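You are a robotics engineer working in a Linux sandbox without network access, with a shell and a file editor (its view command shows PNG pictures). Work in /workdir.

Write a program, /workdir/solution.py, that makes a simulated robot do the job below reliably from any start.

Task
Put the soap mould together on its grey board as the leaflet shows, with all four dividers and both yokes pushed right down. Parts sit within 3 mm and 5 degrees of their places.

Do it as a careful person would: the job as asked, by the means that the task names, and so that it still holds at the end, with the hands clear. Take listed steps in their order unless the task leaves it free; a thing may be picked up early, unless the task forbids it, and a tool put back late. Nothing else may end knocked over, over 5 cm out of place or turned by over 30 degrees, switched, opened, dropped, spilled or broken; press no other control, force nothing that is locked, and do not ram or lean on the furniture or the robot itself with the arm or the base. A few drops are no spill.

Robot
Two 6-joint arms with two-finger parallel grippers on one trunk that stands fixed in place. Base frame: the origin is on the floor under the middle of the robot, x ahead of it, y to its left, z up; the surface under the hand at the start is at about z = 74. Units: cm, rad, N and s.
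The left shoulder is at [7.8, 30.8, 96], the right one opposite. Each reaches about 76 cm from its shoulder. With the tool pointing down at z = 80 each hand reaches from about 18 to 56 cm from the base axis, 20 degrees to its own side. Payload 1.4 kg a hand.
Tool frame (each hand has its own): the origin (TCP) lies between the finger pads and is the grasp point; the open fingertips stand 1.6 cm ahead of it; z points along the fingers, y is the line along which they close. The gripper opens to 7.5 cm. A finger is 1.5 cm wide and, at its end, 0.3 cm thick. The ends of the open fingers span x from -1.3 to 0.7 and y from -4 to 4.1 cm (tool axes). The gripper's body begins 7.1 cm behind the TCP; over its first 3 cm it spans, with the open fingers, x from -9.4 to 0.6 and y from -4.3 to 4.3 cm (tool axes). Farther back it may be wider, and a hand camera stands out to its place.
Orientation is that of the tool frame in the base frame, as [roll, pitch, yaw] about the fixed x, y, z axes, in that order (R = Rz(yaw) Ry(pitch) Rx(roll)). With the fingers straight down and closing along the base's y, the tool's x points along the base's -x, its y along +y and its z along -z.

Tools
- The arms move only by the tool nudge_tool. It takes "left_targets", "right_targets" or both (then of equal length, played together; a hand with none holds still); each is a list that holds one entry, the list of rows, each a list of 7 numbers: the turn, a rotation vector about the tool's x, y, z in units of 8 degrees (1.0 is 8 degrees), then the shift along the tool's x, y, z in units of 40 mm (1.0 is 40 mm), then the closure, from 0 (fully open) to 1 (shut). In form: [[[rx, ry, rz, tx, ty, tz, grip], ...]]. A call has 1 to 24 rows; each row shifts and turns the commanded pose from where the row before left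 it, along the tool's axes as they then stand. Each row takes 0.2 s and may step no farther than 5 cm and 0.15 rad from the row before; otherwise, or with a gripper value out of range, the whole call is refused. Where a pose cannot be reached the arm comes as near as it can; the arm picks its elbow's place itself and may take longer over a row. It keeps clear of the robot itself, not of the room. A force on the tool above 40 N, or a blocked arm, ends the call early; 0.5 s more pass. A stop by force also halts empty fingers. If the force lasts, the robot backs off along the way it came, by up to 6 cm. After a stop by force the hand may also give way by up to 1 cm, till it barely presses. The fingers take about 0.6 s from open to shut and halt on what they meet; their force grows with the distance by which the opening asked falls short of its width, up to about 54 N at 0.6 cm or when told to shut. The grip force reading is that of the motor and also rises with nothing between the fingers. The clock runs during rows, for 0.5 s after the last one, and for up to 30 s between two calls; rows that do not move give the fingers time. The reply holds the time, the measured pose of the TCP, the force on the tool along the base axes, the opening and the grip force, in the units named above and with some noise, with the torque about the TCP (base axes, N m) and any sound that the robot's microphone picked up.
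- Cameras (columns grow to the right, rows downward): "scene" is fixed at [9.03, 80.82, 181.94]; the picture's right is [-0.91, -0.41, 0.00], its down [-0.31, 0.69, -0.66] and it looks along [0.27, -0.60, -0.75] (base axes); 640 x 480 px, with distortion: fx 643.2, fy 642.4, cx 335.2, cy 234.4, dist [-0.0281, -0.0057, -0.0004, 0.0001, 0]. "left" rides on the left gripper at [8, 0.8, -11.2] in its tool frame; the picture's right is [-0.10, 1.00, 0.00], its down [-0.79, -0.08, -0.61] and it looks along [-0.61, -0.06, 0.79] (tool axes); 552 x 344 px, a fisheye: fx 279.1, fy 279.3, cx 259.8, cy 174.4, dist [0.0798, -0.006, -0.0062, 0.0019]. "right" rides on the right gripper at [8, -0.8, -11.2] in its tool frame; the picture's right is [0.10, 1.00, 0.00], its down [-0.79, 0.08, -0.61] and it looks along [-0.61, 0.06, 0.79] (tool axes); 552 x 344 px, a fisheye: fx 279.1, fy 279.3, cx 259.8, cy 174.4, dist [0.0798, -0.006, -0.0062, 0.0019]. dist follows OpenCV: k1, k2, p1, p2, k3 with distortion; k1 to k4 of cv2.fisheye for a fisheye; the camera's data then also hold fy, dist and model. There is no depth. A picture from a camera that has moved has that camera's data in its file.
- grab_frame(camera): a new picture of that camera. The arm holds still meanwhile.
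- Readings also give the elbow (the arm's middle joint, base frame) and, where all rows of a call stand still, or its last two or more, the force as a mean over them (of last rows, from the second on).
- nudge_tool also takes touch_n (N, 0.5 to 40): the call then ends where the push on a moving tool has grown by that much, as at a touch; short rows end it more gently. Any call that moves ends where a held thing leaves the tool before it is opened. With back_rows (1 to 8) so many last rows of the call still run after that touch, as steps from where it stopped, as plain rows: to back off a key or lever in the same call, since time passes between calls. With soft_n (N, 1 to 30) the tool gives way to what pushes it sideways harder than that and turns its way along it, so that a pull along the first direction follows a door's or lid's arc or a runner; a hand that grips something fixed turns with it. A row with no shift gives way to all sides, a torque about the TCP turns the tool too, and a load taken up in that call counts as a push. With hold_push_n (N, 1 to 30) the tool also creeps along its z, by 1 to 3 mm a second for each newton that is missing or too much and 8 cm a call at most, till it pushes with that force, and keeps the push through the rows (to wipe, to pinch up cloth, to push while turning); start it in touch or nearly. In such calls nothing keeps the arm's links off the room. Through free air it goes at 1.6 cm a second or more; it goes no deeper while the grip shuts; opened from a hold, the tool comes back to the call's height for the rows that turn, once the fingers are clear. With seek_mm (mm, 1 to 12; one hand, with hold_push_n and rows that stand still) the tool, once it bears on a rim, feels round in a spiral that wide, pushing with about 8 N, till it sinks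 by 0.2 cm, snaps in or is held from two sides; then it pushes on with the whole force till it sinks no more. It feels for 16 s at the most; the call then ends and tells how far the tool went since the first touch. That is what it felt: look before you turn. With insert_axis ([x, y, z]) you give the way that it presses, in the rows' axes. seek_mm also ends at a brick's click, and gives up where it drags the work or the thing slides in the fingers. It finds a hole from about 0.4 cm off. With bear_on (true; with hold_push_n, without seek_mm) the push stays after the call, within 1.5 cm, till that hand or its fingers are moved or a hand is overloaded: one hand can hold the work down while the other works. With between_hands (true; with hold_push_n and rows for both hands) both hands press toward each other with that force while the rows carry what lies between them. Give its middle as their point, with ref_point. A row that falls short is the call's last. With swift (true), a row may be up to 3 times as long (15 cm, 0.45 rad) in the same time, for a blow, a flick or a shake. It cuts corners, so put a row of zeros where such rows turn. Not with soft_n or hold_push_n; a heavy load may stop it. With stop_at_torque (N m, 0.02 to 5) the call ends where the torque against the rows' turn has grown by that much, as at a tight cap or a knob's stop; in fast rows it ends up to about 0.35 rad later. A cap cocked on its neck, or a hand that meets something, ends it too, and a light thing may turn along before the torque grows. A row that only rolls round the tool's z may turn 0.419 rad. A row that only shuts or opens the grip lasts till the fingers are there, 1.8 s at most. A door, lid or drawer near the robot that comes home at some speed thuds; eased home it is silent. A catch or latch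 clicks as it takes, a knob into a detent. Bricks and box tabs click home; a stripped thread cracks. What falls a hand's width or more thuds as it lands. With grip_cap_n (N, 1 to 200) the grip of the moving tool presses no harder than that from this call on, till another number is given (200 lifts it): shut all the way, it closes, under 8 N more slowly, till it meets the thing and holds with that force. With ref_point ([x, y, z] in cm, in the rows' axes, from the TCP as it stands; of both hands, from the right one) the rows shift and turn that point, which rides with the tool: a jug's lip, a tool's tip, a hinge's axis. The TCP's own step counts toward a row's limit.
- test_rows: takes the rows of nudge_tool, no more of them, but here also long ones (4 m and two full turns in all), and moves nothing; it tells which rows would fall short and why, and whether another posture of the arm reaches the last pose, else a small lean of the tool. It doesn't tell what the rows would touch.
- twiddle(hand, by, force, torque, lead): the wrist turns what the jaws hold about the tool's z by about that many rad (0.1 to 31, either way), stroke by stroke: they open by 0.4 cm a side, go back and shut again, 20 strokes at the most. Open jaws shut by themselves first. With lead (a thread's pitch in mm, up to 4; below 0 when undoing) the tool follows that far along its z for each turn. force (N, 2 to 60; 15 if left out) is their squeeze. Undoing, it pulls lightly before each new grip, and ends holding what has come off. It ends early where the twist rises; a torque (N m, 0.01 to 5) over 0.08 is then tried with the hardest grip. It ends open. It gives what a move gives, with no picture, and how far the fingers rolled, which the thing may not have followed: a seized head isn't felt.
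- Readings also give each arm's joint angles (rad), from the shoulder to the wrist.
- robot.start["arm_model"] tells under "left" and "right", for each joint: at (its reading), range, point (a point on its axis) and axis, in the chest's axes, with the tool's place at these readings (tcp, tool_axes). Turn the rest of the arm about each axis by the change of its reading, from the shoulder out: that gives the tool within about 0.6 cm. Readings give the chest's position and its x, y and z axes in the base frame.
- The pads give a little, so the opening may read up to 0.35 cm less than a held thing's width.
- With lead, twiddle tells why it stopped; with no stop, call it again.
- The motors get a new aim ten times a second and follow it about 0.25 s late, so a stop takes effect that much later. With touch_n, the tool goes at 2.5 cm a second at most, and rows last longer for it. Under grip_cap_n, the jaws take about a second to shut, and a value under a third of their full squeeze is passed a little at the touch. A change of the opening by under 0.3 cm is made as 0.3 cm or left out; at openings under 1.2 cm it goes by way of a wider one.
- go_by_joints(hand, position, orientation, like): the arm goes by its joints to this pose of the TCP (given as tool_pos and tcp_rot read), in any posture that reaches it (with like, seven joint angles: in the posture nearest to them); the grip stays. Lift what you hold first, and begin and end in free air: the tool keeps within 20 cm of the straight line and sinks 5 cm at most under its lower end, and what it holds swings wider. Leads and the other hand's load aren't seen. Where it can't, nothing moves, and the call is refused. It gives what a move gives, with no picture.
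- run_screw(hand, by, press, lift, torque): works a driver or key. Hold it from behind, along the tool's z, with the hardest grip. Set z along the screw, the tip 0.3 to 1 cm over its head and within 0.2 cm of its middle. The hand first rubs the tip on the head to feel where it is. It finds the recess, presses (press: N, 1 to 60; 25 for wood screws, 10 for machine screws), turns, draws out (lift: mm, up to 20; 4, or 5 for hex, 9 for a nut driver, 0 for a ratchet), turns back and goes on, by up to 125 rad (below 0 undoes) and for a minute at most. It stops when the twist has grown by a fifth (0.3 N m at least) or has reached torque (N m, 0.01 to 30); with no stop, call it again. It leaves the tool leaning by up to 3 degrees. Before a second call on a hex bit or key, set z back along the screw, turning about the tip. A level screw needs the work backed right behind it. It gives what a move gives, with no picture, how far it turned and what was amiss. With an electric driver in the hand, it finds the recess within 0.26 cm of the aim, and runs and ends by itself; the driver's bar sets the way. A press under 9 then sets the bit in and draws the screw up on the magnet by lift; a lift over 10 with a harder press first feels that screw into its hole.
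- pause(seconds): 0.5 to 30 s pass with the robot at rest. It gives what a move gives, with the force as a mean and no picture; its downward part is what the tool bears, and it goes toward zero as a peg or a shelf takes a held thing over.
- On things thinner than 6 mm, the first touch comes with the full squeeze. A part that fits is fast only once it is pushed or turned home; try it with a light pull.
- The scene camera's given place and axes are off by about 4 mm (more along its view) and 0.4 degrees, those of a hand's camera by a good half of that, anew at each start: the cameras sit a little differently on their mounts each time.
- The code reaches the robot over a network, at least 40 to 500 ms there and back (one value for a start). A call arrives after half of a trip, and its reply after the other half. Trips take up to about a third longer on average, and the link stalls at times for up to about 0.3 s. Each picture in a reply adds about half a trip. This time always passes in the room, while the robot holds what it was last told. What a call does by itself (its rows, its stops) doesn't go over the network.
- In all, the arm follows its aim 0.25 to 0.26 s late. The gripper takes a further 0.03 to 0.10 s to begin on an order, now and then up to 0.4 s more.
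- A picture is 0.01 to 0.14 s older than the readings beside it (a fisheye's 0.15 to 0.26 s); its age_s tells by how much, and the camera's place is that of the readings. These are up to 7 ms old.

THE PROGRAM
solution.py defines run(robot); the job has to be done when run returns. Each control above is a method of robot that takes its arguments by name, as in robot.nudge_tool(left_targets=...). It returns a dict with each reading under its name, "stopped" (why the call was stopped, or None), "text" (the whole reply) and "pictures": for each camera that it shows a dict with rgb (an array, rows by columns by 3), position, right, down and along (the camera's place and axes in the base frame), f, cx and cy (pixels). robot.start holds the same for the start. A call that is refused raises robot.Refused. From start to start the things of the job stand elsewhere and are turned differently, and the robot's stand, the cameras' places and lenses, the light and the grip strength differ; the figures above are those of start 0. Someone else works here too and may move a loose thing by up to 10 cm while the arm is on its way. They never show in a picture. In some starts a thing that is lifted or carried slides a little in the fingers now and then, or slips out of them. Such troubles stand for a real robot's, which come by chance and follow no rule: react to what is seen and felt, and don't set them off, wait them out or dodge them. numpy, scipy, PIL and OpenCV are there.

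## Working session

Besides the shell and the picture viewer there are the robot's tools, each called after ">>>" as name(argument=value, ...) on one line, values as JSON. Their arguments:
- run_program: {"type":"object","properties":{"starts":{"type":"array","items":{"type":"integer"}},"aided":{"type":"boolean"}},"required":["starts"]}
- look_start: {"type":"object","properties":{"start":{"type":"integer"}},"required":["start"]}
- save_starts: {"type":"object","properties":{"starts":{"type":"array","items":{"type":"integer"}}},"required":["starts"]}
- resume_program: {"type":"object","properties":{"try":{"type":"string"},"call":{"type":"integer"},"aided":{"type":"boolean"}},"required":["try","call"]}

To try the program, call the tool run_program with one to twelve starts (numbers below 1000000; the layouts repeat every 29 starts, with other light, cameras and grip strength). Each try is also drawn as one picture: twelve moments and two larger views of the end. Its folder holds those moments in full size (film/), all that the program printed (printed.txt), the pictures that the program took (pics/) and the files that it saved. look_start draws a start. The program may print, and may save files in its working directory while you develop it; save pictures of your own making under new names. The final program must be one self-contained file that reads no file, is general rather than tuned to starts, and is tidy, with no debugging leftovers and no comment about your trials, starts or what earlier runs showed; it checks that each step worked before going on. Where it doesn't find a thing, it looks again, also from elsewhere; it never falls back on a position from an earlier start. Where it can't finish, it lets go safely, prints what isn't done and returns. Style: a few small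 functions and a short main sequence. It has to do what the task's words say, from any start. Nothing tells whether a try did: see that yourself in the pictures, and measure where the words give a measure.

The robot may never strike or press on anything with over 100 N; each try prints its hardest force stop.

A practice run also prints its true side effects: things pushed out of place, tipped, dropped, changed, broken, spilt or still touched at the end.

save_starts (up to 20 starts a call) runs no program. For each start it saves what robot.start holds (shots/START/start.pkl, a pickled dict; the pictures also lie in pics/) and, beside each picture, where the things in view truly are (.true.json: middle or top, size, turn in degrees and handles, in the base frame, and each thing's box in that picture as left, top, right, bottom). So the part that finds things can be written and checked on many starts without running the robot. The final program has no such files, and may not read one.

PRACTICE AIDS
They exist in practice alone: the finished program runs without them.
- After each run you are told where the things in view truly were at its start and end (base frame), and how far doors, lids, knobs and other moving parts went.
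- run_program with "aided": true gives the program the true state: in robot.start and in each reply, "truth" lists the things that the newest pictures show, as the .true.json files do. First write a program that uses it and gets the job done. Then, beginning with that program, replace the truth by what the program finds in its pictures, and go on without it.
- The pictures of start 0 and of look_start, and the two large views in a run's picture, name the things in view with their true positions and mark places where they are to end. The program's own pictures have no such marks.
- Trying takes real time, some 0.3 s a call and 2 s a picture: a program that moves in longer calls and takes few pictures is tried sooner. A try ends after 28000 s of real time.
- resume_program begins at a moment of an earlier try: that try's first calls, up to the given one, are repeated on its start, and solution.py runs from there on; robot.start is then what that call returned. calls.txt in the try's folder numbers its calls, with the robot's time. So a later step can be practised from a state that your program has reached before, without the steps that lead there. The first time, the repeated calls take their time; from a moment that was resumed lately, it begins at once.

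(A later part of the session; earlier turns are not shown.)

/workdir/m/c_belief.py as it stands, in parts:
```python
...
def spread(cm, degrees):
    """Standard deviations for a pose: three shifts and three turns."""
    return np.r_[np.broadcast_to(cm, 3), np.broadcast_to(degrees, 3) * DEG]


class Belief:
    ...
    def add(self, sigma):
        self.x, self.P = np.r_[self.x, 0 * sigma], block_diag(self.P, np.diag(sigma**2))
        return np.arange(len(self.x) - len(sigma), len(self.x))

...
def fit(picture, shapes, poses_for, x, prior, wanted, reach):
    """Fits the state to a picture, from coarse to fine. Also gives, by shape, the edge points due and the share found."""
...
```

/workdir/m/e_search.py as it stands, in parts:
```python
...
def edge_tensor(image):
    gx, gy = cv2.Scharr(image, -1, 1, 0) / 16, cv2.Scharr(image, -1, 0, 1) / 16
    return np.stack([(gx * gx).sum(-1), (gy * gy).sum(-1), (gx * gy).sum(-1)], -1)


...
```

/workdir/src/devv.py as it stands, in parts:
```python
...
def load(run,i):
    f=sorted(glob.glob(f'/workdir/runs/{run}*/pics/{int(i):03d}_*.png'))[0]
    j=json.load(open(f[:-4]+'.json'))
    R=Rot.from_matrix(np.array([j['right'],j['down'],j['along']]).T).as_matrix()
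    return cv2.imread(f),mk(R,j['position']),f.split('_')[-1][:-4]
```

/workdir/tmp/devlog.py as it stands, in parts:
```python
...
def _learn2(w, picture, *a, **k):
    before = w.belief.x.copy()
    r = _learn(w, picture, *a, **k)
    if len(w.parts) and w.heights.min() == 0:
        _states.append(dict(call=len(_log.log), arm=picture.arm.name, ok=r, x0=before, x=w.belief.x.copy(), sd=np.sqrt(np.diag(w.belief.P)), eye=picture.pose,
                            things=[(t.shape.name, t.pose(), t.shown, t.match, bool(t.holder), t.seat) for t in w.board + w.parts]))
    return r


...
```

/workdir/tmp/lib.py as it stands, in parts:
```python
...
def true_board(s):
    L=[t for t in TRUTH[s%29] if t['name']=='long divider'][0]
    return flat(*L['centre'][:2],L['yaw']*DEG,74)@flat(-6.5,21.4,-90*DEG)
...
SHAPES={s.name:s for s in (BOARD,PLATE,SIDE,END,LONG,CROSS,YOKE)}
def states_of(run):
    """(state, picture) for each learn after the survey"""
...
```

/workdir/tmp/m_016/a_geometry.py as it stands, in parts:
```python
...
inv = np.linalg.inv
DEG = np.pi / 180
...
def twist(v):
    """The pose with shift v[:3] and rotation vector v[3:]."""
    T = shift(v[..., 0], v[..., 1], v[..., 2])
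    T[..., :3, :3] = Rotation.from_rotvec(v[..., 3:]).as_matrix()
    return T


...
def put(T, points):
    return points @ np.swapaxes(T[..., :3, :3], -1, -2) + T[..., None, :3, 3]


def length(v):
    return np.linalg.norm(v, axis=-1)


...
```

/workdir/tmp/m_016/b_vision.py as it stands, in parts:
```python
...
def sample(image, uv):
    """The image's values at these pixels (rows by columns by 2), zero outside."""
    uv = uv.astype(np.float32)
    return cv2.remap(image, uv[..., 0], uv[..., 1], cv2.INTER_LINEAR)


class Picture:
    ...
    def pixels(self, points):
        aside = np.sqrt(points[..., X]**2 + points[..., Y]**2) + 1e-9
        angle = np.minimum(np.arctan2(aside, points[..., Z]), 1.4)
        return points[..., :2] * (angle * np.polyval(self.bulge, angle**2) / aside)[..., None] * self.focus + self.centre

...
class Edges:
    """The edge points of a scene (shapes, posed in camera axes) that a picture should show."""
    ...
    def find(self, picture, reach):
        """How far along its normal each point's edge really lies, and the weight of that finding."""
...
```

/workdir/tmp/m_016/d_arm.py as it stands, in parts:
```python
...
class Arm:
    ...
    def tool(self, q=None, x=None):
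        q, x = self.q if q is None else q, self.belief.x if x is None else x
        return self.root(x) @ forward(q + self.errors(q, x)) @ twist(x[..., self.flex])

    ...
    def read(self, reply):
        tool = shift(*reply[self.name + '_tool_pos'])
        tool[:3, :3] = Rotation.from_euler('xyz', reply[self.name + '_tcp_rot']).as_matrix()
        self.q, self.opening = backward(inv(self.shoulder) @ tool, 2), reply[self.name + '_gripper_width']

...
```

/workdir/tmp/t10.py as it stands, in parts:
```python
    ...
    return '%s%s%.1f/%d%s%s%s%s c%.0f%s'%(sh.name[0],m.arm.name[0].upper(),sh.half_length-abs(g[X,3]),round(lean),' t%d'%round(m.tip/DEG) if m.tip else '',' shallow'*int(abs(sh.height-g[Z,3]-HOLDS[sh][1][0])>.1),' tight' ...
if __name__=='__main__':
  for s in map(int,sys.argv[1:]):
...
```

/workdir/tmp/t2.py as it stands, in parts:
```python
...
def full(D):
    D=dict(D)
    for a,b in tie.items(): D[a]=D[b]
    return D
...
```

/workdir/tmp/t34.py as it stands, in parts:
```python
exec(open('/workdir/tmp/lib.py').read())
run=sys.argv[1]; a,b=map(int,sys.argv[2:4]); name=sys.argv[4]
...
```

View /workdir/tmp/a.png

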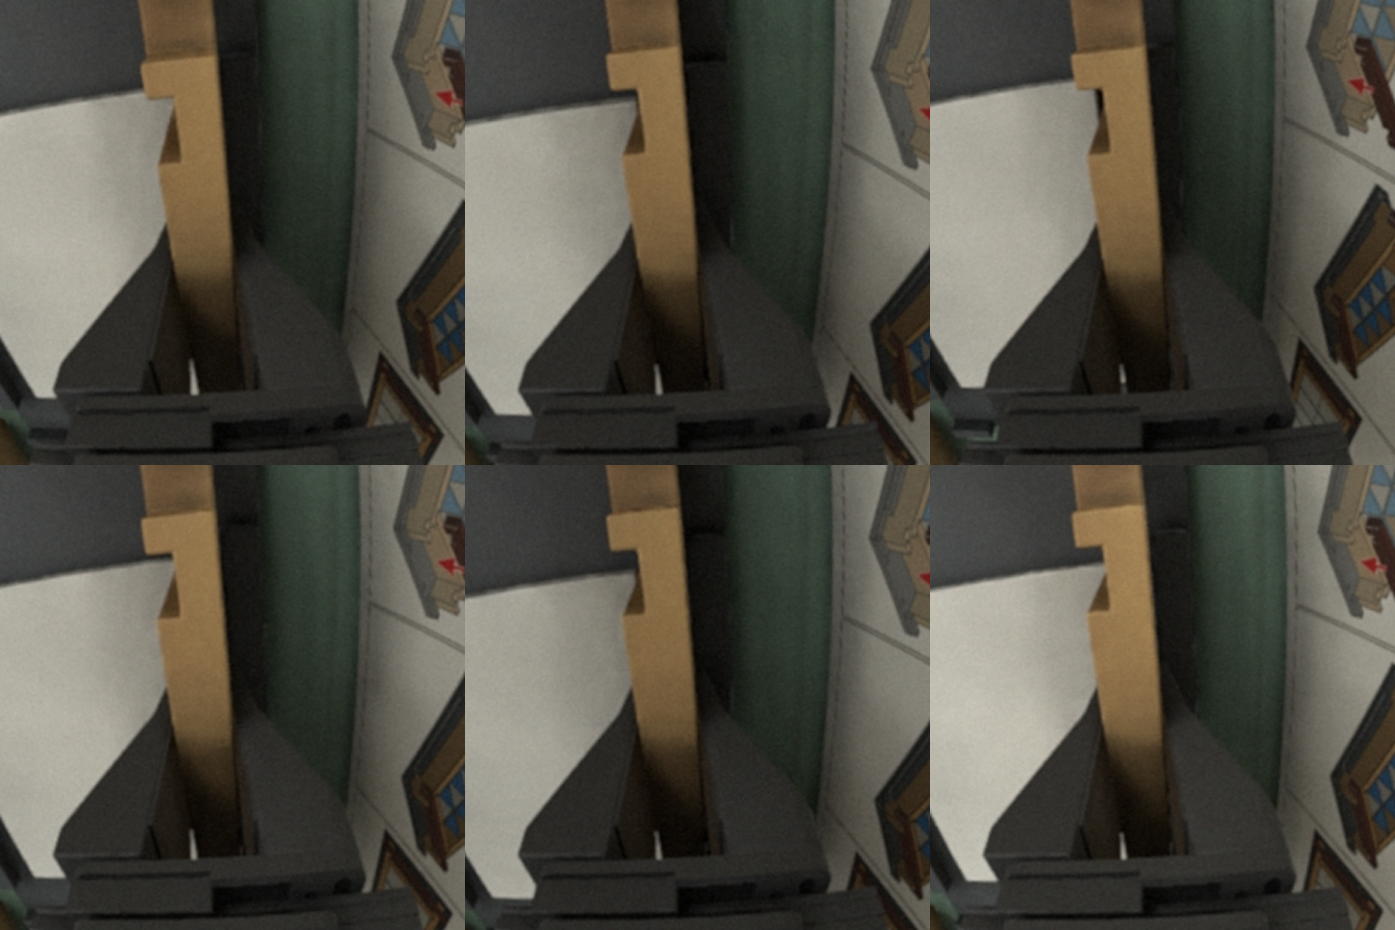

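```bash
cd /workdir; cp -r m tmp/m_020; sed -i 's/w.heights.min() == 0/w.heights.min() <= 0/' tmp/devlog.py
cat > tmp/t35.py <<'E'
exec(open('/workdir/tmp/lib.py').read())
SL=np.array([(0, 0, 0)] + list(product(np.arange(-4, 5) / 10, np.arange(-30, 4) / 10, np.arange(-20, 21) * .7 * DEG)))
def supports(s,p):
    i=[k for k,t in enumerate(s['things']) if t[4]][0]; tool=inv(p.arm.mount); own=inv(tool)@s['scene'][i][1]
    slides = np.c_[SL[:, :2] @ own[:3, ::2].T, np.outer(SL[:, 2], (0, 1, 0))]
    edges = Edges(p, s['scene'], [i])
    if edges.crisp.sum()<4: return np.zeros(len(SL))
    tensor = edge_tensor(cv2.GaussianBlur(p.rgb, (0, 0), .8))
    tensor /= cv2.dilate(tensor[..., 0] + tensor[..., 1], np.ones((5, 5)))[..., None] + 8**2
    uv = p.pixels(put(tool @ twist(slides) @ own, edges.points[edges.crisp]))
    (nx, ny), weight = edges.normal[edges.crisp].T, edges.weight[edges.crisp]
    crosswise = abs(ny) > .7
    weight /= np.where(crosswise, max(weight @ crosswise, 8), 2 * max(weight @ ~crosswise, 8))
    support = (sample(tensor, uv) * np.c_[nx * nx, ny * ny, 2 * nx * ny]).sum(-1) @ weight
    return support-support[0]
if __name__=='__main__':
  out=[]
  for run in sys.argv[2:]:
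    s0=int(run.split('start')[1]); B=inv(true_board(s0)); seen=set()
    for s,pic in states_of(run):
        held=[t for t in s['things'] if t[4]]
        if not held or not s['truth'] or s['call'] in seen: continue
        seen.add(s['call'])
        t=held[0]; sh=SHAPES[t[0]]; c=put(t[1],np.array([[0,0,sh.height/2]]))[0]
        tr=[put(B,np.array([u['centre']]))[0] for u in s['truth'] if u['name'].endswith(t[0])]
        e=min((u-c for u in tr),key=length) if tr else np.full(3,9.)
        out.append((run,s['call'],t[0],t[2],t[3],e,supports(s,pic()).astype(np.float16)))
  pickle.dump(out,open(sys.argv[1],'wb'))
E
(time python3 tmp/t35.py tmp/sup1.pkl 020_start29 020_start31 020_start32 020_start42 016_start8 2>&1 | tail -3) & python3 tmp/t35.py tmp/sup2.pkl 020_start34 020_start35 020_start52 016_start11 016_start14| tail -3; wait
```

```text
real	0m59.177s
user	0m55.944s
sys	0m2.355s
```

```bash
cd /workdir; cat > tmp/t36.py <<'E'
exec(open('/workdir/tmp/lib.py').read())
SL=np.array([(0, 0, 0)] + list(product(np.arange(-4, 5) / 10, np.arange(-30, 4) / 10, np.arange(-20, 21) * .7 * DEG)))
D=pickle.load(open('tmp/sup1.pkl','rb'))+pickle.load(open('tmp/sup2.pkl','rb'))
s2=length(SL/(.25,.5,5*DEG))**2
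for name in 'side','end','long divider','cross divider','yoke':
    m=np.array([d[4] for d in D if d[2]==name]); print(name,len(m),np.percentile(m,[1,5,25,50]))
for d in D:
    old=np.where(SL[:,1]>=-1.5,d[6]-.03*s2,-9); new=d[6]-.07*np.log1p(s2/2)-.005*s2
    if new.max()>.2 and (old.max()<.2 or new.argmax()!=old.argmax()): print(d[0][-9:],d[1],d[2][:5],int(d[3]),round(d[4],2),'err',d[5]*10,'old %.2f'%old.max(),SL[old.argmax()]/(.1,.1,DEG),'new %.2f'%new.max(),SL[new.argmax()]/(.1,.1,DEG))
E
python3 tmp/t36.py | cut -c1-170
```

```text
side 218 [0.28 0.58 0.72 0.78]
end 127 [0.35 0.5  0.73 0.83]
long divider 46 [0.63 0.67 0.77 0.8 ]
cross divider 249 [0.   0.   0.74 0.85]
yoke 135 [0.54 0.6  0.76 0.82]
0_start42 85 side 96 0.38 err [  1.26   1.6  -15.46] old 0.16 [  0.  -11.   -2.1] new 0.20 [  0. -13.   0.]
16_start8 501 cross 29 0.86 err [ 1.22 -0.12 -4.19] old 0.37 [ 0.  -3.   1.4] new 0.37 [ 0.  -2.   2.1]
0_start34 325 end 19 0.84 err [ 0.42 -0.46 -0.96] old 0.25 [ 1.   3.  -2.1] new 0.25 [ 1.   2.  -0.7]
6_start11 88 side 80 0.84 err [ 0.55 -0.34 -0.28] old 0.20 [-3.  -4.   7.7] new 0.23 [-3.  -5.   7.7]
6_start11 95 side 76 0.8 err [ 1.2  -0.81 -0.48] old 0.31 [ 0.  -1.  -0.7] new 0.33 [-3. -4.  7.]
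6_start11 268 end 31 0.45 err [  0.84  -1.81 -10.05] old 0.60 [-1.  -4.   3.5] new 0.60 [-1.  -5.   4.2]
6_start11 279 end 35 0.46 err [ 0.82 -1.3  -9.74] old 0.49 [-2.  -2.   0.7] new 0.49 [-1.  -5.   4.9]
```

```bash
cd /workdir; cat > tmp/t37.py <<'E'
exec(open('/workdir/tmp/lib.py').read())
SL=np.array([(0, 0, 0)] + list(product(np.arange(-4, 5) / 10, np.arange(-30, 4) / 10, np.arange(-20, 21) * .7 * DEG)))
D=pickle.load(open('tmp/sup1.pkl','rb'))+pickle.load(open('tmp/sup2.pkl','rb'))
for d in D:
    if d[0]=='020_start42' and 66<=d[1]<=78:
        print(d[1],d[5]*10,d[6].max(),SL[d[6].argmax()]/(.1,.1,DEG)); print((d[6][1:].reshape(9,34,41).max((0,2))[::-1]*100).round().astype(int))
print('good cases: max support for deep slides')
for name in 'side','end','long divider','cross divider','yoke':
    m=np.array([d[6][SL[:,1]<-.8].max() for d in D if d[2]==name and length(d[5])<.3],float); print(name,len(m),np.percentile(m,[50,90,99,100]))
print([(d[0][-4:],d[1],d[2][:3],int(d[3]),round(float(d[4]),2),round(float(length(d[5])*10))) for d in D if d[4]<.55 and d[3]>10])
E
python3 tmp/t37.py | cut -c1-1500
```

```text
66 [ 2.26 -1.14 -0.58] 0.0162 [1. 1. 0.]
[ -3 -11   2   0 -17  -9 -19 -19 -14 -18 -21 -25 -19 -24 -30 -31 -33 -35 -26 -35 -42 -41 -46 -54 -55 -53 -56 -55 -56 -58 -63 -63 -70 -70]
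72 [  1.4    0.9  -17.46] 0.428 [ 3.  -2.  -3.5]
[17 18 24 31 34 43 40 32 30 29 27 25 27 26 29 26 26 26 30 27 29 23 26 15  9  7 10 12 11  9 16 12 11  8]
75 [  1.68   0.45 -18.24] 0.3577 [  2. -17.   0.]
[23 23 24 21 24 32 34 31 26 24 23 26 26 27 28 22 20 25 28 33 36 30 31 20 22 16 22 20 22 18 24 23 21 18]
78 [  0.94   2.84 -17.83] 0.1923 [ -1.  -13.    0.7]
[-5 -4 -3  0 -3 -3 -4 -3 -4 -2  2  0  0  2 11 17 19 17 13  7  4 -1 -3 -4 -6 -2 -2 -1 -1 -5 -7 -6 -5 -6]
good cases: max support for deep slides
side 151 [-0.26  0.08  0.26  0.32]
end 88 [-0.06  0.08  0.26  0.45]
long divider 46 [-0.06  0.2   0.6   0.63]
cross divider 234 [-0.02  0.09  0.2   0.26]
yoke 115 [-0.02  0.06  0.19  0.21]
[('rt31', 48, 'sid', 57, 0.28, 8), ('rt31', 51, 'sid', 60, 0.28, 8), ('rt31', 782, 'yok', 85, 0.54, 1), ('rt42', 72, 'sid', 90, 0.21, 18), ('rt42', 75, 'sid', 87, 0.29, 18), ('rt42', 78, 'sid', 93, 0.35, 18), ('rt42', 85, 'sid', 96, 0.38, 16), ('rt42', 91, 'sid', 95, 0.36, 15), ('rt42', 97, 'sid', 94, 0.47, 16), ('rt42', 100, 'sid', 94, 0.41, 15), ('rt42', 107, 'sid', 100, 0.43, 16), ('rt35', 259, 'end', 41, 0.44, 5), ('rt35', 262, 'end', 43, 0.51, 4), ('rt11', 263, 'end', 88, 0.45, 5), ('rt11', 268, 'end', 31, 0.45, 10), ('rt11', 272, 'end', 31, 0.52, 10), ('rt11', 275, 'end', 30, 0.53, 9), ('rt11', 279, 'end', 35, 0.46, 10), ('rt11', 286, 'end', 36, 0.53, 9), ('rt11', 518, 'yok', 48, 0.54, 4), ('rt11', 521, 'yok', 55, 0.53, 3), ('rt14', 144, 'end', 66, 0.32, 1)]
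```

```bash
cd /workdir; cat > tmp/t38.py <<'E'
exec(open('/workdir/tmp/lib.py').read())
SL=np.array([(0, 0, 0)] + list(product(np.arange(-4, 5) / 10, np.arange(-30, 4) / 10, np.arange(-20, 21) * .7 * DEG)))
D=pickle.load(open('tmp/sup1.pkl','rb'))+pickle.load(open('tmp/sup2.pkl','rb'))
s2=length(SL/(.25,.5,5*DEG))**2
want={(d[0],d[1]):d for d in D if (d[4]<.55 and d[3]>10) or (d[6]-.03*s2).max()>.35}
print(len(want))
for run in sorted({k[0] for k in want})[int(sys.argv[1])::2]:
    for s,pic in states_of(run):
        d=want.pop((run,s['call']),None)
        if d is None: continue
        p=pic(); i=[k for k,t in enumerate(s['things']) if t[4]][0]; tool=inv(p.arm.mount); own=inv(tool)@s['scene'][i][1]
        slides = np.c_[SL[:, :2] @ own[:3, ::2].T, np.outer(SL[:, 2], (0, 1, 0))]
        shapes=[a for a,b in s['scene']]
        def poses_for(x):
            P=np.array([np.broadcast_to(b,x.shape[:-1]+(4,4)) for a,b in s['scene']]); P[i]=tool@twist(x)@own; return P
        sup=d[6]-.03*length(SL[:,::2]/(.25,5*DEG))**2; res=[]
        c0=put(s['eye']@tool@own,np.array([[0,0,shapes[i].height/2]]))[0]
        for band in range(7):
            k=np.where((.35-SL[:,1])//.5==band,sup,-9).argmax()
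            x,H,due,match=fit(p,shapes,poses_for,slides[k],(slides[k],np.diag(spread((.25,.05,.3),(.3,4,.3))**-2)),[i],6)
            e=d[5]-(put(s['eye']@poses_for(x)[i],np.array([[0,0,shapes[i].height/2]]))[0]-c0)
            res.append((match[i],due[i],length(e)*10,sup[k]))
        print(run[-4:],s['call'],d[2][:4],'m%.2f e%.0f'%(d[4],length(d[5])*10),' '.join('%.2f/%d e%.0f'%r[:3]+('*' if r is max(res) else ' ') for r in res))
E
python3 tmp/t38.py 0 > tmp/o0.txt & python3 tmp/t38.py 1 > tmp/o1.txt; wait; cat tmp/o0.txt tmp/o1.txt | cut -c1-150
```

```text
40
rt11 128 side m0.58 e7 0.81/69 e2  0.86/64 e2  0.86/64 e3* 0.48/60 e16  0.43/61 e18  0.45/58 e20  0.44/59 e25 
rt11 263 end m0.45 e5 1.00/42 e4* 0.98/41 e2  0.78/40 e4  0.68/62 e8  0.53/40 e12  0.49/39 e17  0.45/51 e21 
rt11 268 end m0.45 e10 0.89/64 e7  1.00/35 e3  1.00/38 e2* 0.82/40 e3  0.46/39 e8  0.33/45 e15  0.34/38 e17 
rt11 272 end m0.52 e10 0.67/33 e8  1.00/36 e5* 0.94/35 e2  0.81/42 e3  0.34/44 e9  0.28/39 e15  0.35/40 e18 
rt11 275 end m0.53 e9 0.89/55 e7  0.89/57 e5  0.97/34 e2* 0.79/38 e4  0.30/44 e11  0.28/43 e16  0.28/36 e18 
rt11 279 end m0.46 e10 0.86/35 e7  0.94/36 e3* 0.94/36 e2  0.69/42 e3  0.36/44 e9  0.25/44 e17  0.34/41 e18 
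rt11 286 end m0.53 e9 0.84/64 e7* 0.81/42 e4  0.79/42 e2  0.53/51 e4  0.40/40 e12  0.24/46 e18  0.26/47 e21 
rt11 292 end m0.64 e9 0.79/63 e7  0.84/64 e4  0.97/31 e3* 0.75/40 e4  0.37/41 e10  0.34/41 e17  0.43/60 e19 
rt11 518 yoke m0.54 e4 0.60/53 e4  0.74/53 e1  0.84/45 e9* 0.72/46 e10  0.77/61 e11  0.57/60 e17  0.69/68 e24 
rt11 521 yoke m0.53 e3 0.52/60 e6  0.80/55 e2  0.93/54 e8* 0.81/48 e10  0.53/59 e19  0.37/63 e25  0.37/63 e26 
art8 58 side m0.64 e4 0.89/101 e3  0.90/104 e3  0.92/103 e2* 0.54/104 e8  0.37/116 e5  0.23/128 e29  0.31/125 e30 
art8 65 side m0.66 e3 0.95/104 e2* 0.92/103 e2  0.88/104 e2  0.74/109 e3  0.36/121 e10  0.34/128 e17  0.32/131 e20 
art8 72 side m0.69 e4 0.93/109 e2* 0.87/109 e2  0.88/112 e2  0.41/116 e18  0.40/124 e17  0.33/132 e19  0.32/138 e30 
art8 79 side m0.71 e4 0.91/99 e2  0.93/98 e2* 0.88/98 e1  0.36/107 e14  0.36/114 e8  0.18/122 e28  0.28/127 e31 
art8 290 long m0.77 e2 0.72/76 e7* 0.67/78 e2  0.68/76 e6  0.62/77 e11  0.60/75 e18  0.36/80 e18  0.34/80 e22 
art8 293 long m0.78 e2 0.84/75 e5* 0.69/75 e5  0.70/76 e7  0.55/71 e15  0.19/85 e25  0.35/75 e18  0.31/78 e32 
art8 296 long m0.78 e2 0.79/70 e5* 0.66/70 e1  0.66/67 e4  0.52/67 e12  0.39/67 e18  0.25/67 e22  0.25/68 e24 
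art8 501 cros m0.86 e4 0.88/34 e1* 0.88/34 e1  0.85/40 e3  0.61/41 e13  0.57/42 e13  0.46/46 e16  0.43/42 e21 
art8 533 cros m0.77 e4 0.84/31 e1* 0.83/30 e1  0.82/33 e2  0.81/36 e6  0.62/37 e10  0.47/36 e13  0.33/48 e32 
rt31 48 side m0.28 e8 0.28/47 e9  0.35/62 e9* 0.22/60 e13  0.34/97 e22  0.27/103 e28  0.14/112 e35  0.08/79 e27 
rt31 51 side m0.28 e8 0.42/55 e8  0.48/62 e9* 0.17/59 e14  0.08/60 e15  0.12/97 e24  0.08/102 e32  0.08/79 e28 
rt31 782 yoke m0.54 e1 0.42/86 e5* 0.42/96 e8  0.30/84 e10  0.29/96 e18  0.30/100 e18  0.24/83 e26  0.32/102 e28 
rt35 82 side m0.64 e2 0.86/58 e2  0.86/58 e2* 0.84/58 e5  0.38/56 e14  0.39/54 e21  0.34/53 e28  0.31/51 e31 
rt35 85 side m0.62 e1 0.85/59 e2  0.85/60 e2* 0.80/61 e6  0.46/59 e16  0.40/58 e23  0.39/59 e25  0.38/58 e31 
rt35 259 end m0.44 e5 0.56/36 e5  0.58/45 e2* 0.34/41 e8  0.06/17 e11  0.00/17 e16  0.00/18 e17  0.00/18 e25 
rt35 262 end m0.51 e4 0.43/42 e1  0.84/45 e2* 0.53/45 e5  0.32/47 e10  0.57/37 e13  0.15/33 e22  0.15/34 e26 
rt52 90 side m0.58 e2 0.82/71 e2* 0.74/69 e2  0.77/64 e3  0.44/64 e11  0.42/64 e17  0.36/64 e24  0.20/65 e32 
rt52 93 side m0.56 e3 0.81/69 e2* 0.74/68 e2  0.77/64 e3  0.48/62 e11  0.42/64 e18  0.36/64 e24  0.22/65 e30 
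40
rt14 144 end m0.32 e1 0.56/71 e1* 0.51/67 e4  0.35/68 e8  0.34/76 e15  0.27/78 e17  0.24/74 e25  0.03/39 e23 
rt29 93 side m0.59 e7 0.73/84 e7* 0.44/84 e11  0.32/78 e14  0.36/83 e18  0.33/87 e23  0.29/99 e30  0.19/94 e37 
rt29 96 side m0.64 e6 0.75/89 e7* 0.73/92 e6  0.55/92 e12  0.40/90 e17  0.38/100 e24  0.32/123 e36  0.28/129 e38 
rt34 313 end m0.95 e1 0.88/40 e4  0.92/63 e3* 0.63/51 e4  0.55/56 e7  0.39/71 e20  0.36/78 e24  0.46/123 e26 
rt42 72 side m0.21 e18 0.44/90 e21  0.46/91 e21  0.37/112 e10  0.91/139 e4* 0.91/136 e4  0.46/149 e6  0.32/152 e16 
rt42 75 side m0.29 e18 0.36/78 e20  0.42/90 e21  0.56/113 e5  0.81/137 e4* 0.81/136 e4  0.57/143 e5  0.31/149 e15 
rt42 78 side m0.35 e18 0.47/86 e19  0.47/113 e12  0.54/127 e4  0.82/133 e3  0.91/137 e1* 0.39/129 e12  0.30/143 e20 
rt42 85 side m0.38 e16 0.43/96 e20  0.41/121 e6  0.88/129 e3  0.92/136 e1  0.92/139 e1* 0.42/133 e7  0.26/140 e14 
rt42 91 side m0.36 e15 0.44/95 e18  0.52/126 e4  0.83/129 e3  0.89/131 e3  0.90/139 e1* 0.45/145 e7  0.31/144 e11 
rt42 97 side m0.47 e16 0.45/98 e17  0.40/120 e4  0.83/130 e3  0.88/128 e2  0.91/139 e2* 0.47/140 e7  0.28/135 e16 
rt42 100 side m0.41 e15 0.45/98 e16  0.38/112 e6  0.85/129 e2  0.90/137 e3  0.90/138 e3* 0.49/144 e8  0.29/137 e17 
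rt42 107 side m0.43 e16 0.44/93 e15  0.39/116 e6  0.91/128 e3* 0.90/137 e2  0.90/137 e2  0.50/135 e6  0.34/133 e10 
```

```bash
cd /workdir; cat > tmp/t39.py <<'E'
import re,sys,glob,numpy as np
from collections import defaultdict
np.set_printoptions(precision=1,suppress=True,linewidth=190)
H={'side':14,'end':6.55,'long divider':9.4,'cross divider':5.95,'yoke':9.2}
down=defaultdict(list); left=defaultdict(list); calls=defaultdict(list); dips=defaultdict(list)
for f in sorted(sum((glob.glob(f'/workdir/runs/{a}_*/notes.txt') for a in sys.argv[1:]),[])):
    cur=None
    for l in open(f):
        m=re.match(r'\[(\d+)\] +(\w+) (.*)',l)
        if not m: continue
        c,k,rest=int(m[1]),m[2],m[3]; v=np.array(re.findall(r'-?\d+\.\d*(?:e[-+]\d+)?',rest[rest.find('['):]),float)
        if k=='MOVE': cur=[n for n in H if rest.startswith(n)][0]; c0=c; nd=0
        if k=='DIP': nd+=1
        if k=='DOWN': down[cur].append(v[-2:].max()); calls[cur].append(c-c0); dips[cur].append(nd)
        if k=='LEFT':
            n=[n for n in H if rest.startswith(n)][0]
            left[n].append((abs(v[0]),abs(v[1])+abs(v[5])*.1745*H[n],v[2]+abs(v[4])*.1745*H[n],abs(v[3])))
for n in H:
    print(n,'calls',np.percentile(calls[n],[50,90,100]),'dips',np.bincount(dips[n]),'DOWN',np.percentile(down[n],[0,50,90,100]),'LEFT along,across,up,roll 90/100:',*np.percentile(left[n],[90,100],axis=0))
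E
python3 tmp/t39.py 020
```

```text
side calls [ 41.  142.9 191. ] dips [0 7 4 0 0 1 0 1 0 1] DOWN [-0.1  1.1  3.4  4.1] LEFT along,across,up,roll 90/100: [0.7 1.3 0.6 0.9] [1.1 1.7 1.  2. ]
end calls [39.5 45.8 66. ] dips [ 0 12  2] DOWN [-3.1  0.7 19.5 38.7] LEFT along,across,up,roll 90/100: [1.1 1.5 0.7 1.8] [2.5 2.3 1.3 2.7]
long divider calls [31.  36.4 37. ] dips [0 7] DOWN [-0.6  0.2 11.2 25.6] LEFT along,across,up,roll 90/100: [1.2 1.3 1.1 1.1] [1.9 2.1 1.5 1.2]
cross divider calls [44. 53. 63.] dips [ 0  0 20  1] DOWN [-0.2  0.8  1.9 14.2] LEFT along,across,up,roll 90/100: [0.8 2.2 1.  1.5] [1.4 2.7 1.3 3.3]
yoke calls [44. 50. 51.] dips [ 0  0 14] DOWN [-1.3 -0.3  0.8  1. ] LEFT along,across,up,roll 90/100: [0.7 1.  0.8 1. ] [0.8 1.3 1.5 1.1]
```

```bash
cd /workdir; for f in runs/020_*/notes.txt; do awk -v f=$f '{a[NR]=$0} /DOWN/{s=$0; gsub(/[\[\]]/," ",s); n=split(s,w," "); if (w[n]>6||w[n-1]>6){print f; for(i=NR-7;i<=NR;i++) print substr(a[i],1,120)}}' $f; done
```

```text
runs/020_start30/notes.txt
[338]   sink 4.85 [-0.85  0.3   0.51 49.45 48.84]
[339]   sink 4.2 [-0.34 -0.65 -0.7  42.04 41.95]
[341]   load 24.0 0.96 open 1.32 [ 0.02  0.05  0.27 -0.02  2.76  0.14] 0.09
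[341]   DIP 5.5 [-0.59 -0.37 -0.52 41.78 41.6 ] 0 0
[342]   sink 3.4 [-1.    1.02  1.55 35.31 35.52]
[343]   sink 2.1 [ 0.67  0.04 -0.11 25.14 25.75]
[345]   load 21.0 0.9 open 1.32 [ 0.01  0.05  0.27 -0.01  2.6   0.12] 0.0
[345]   DOWN [ 0.65 -0.24 -0.36 25.48 26.52]
runs/020_start31/notes.txt
[612]   sink 0.95 [ 0.87  0.38  0.8  12.16 12.41]
[614]   load 20.0 0.75 open 0.3 [-0.01  0.04  0.01  0.27 -0.61  0.09] 0.01
[614]   DIP 2.25 [ 0.77  0.19  0.49 11.81 12.16] 0 0
[615]   sink 0.8 [ 0.78  0.49  0.56  9.82 10.16]
[616]   sink -0.5 [ 0.91  0.19  0.26 -0.66 -0.31]
[618]   load 3.0 0.67 open 0.3 [-0.01  0.04  0.    0.27 -0.54  0.08] 0.29
[621]   load 23.0 0.74 open 0.3 [-0.01  0.04  0.01  0.28 -0.66  0.09] 0.01
[621]   DOWN [ 1.14  0.41  0.65 14.02 14.23]
runs/020_start46/notes.txt
[255]     SEEN [-0.05 -0.25 -0.32 59.55 59.75]
[256]   sink 4.85 [ 0.28 -0.06 -0.22 49.44 48.97]
[257]   sink 4.2 [-0.42 -0.48 -0.12 44.8  43.55]
[259]   load 28.0 0.82 open 1.33 [-0.14  0.02 -0.02 -0.05 -0.16  0.07] 0.02
[259]   DIP 5.5 [-0.4  -0.41  0.06 45.03 43.62] 0 0
[260]   sink 3.4 [-1.01  1.6   1.18 38.37 37.51]
[262]   load 34.0 0.65 open 1.33 [-0.14  0.02 -0.02 -0.05 -0.21  0.06] 0.02
[262]   DOWN [-1.21  0.89  0.65 38.73 37.69]
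runs/020_start46/notes.txt
[294]     SEEN [ 0.66 -0.03  0.54 50.88 50.9 ]
[295]   sink 4.05 [ 0.03 -1.07 -1.44 43.87 44.26]
[296]   sink 3.4 [ 1.41  0.02  0.21 37.66 38.04]
[298]   load 64.0 0.67 open 0.31 [-0.02  0.05  0.04  0.31  0.27 -0.16] 0.01
[298]   DIP 4.7 [ 1.04 -0.39  0.01 37.4  38.33] 0 0
[299]   sink 2.1 [ 0.14 -1.71 -1.48 25.06 25.23]
[301]   load 67.0 0.63 open 0.31 [-0.04  0.05  0.04  0.33  0.07 -0.18] 0.0
[301]   DOWN [ 0.98 -1.42 -0.99 24.73 25.64]
```

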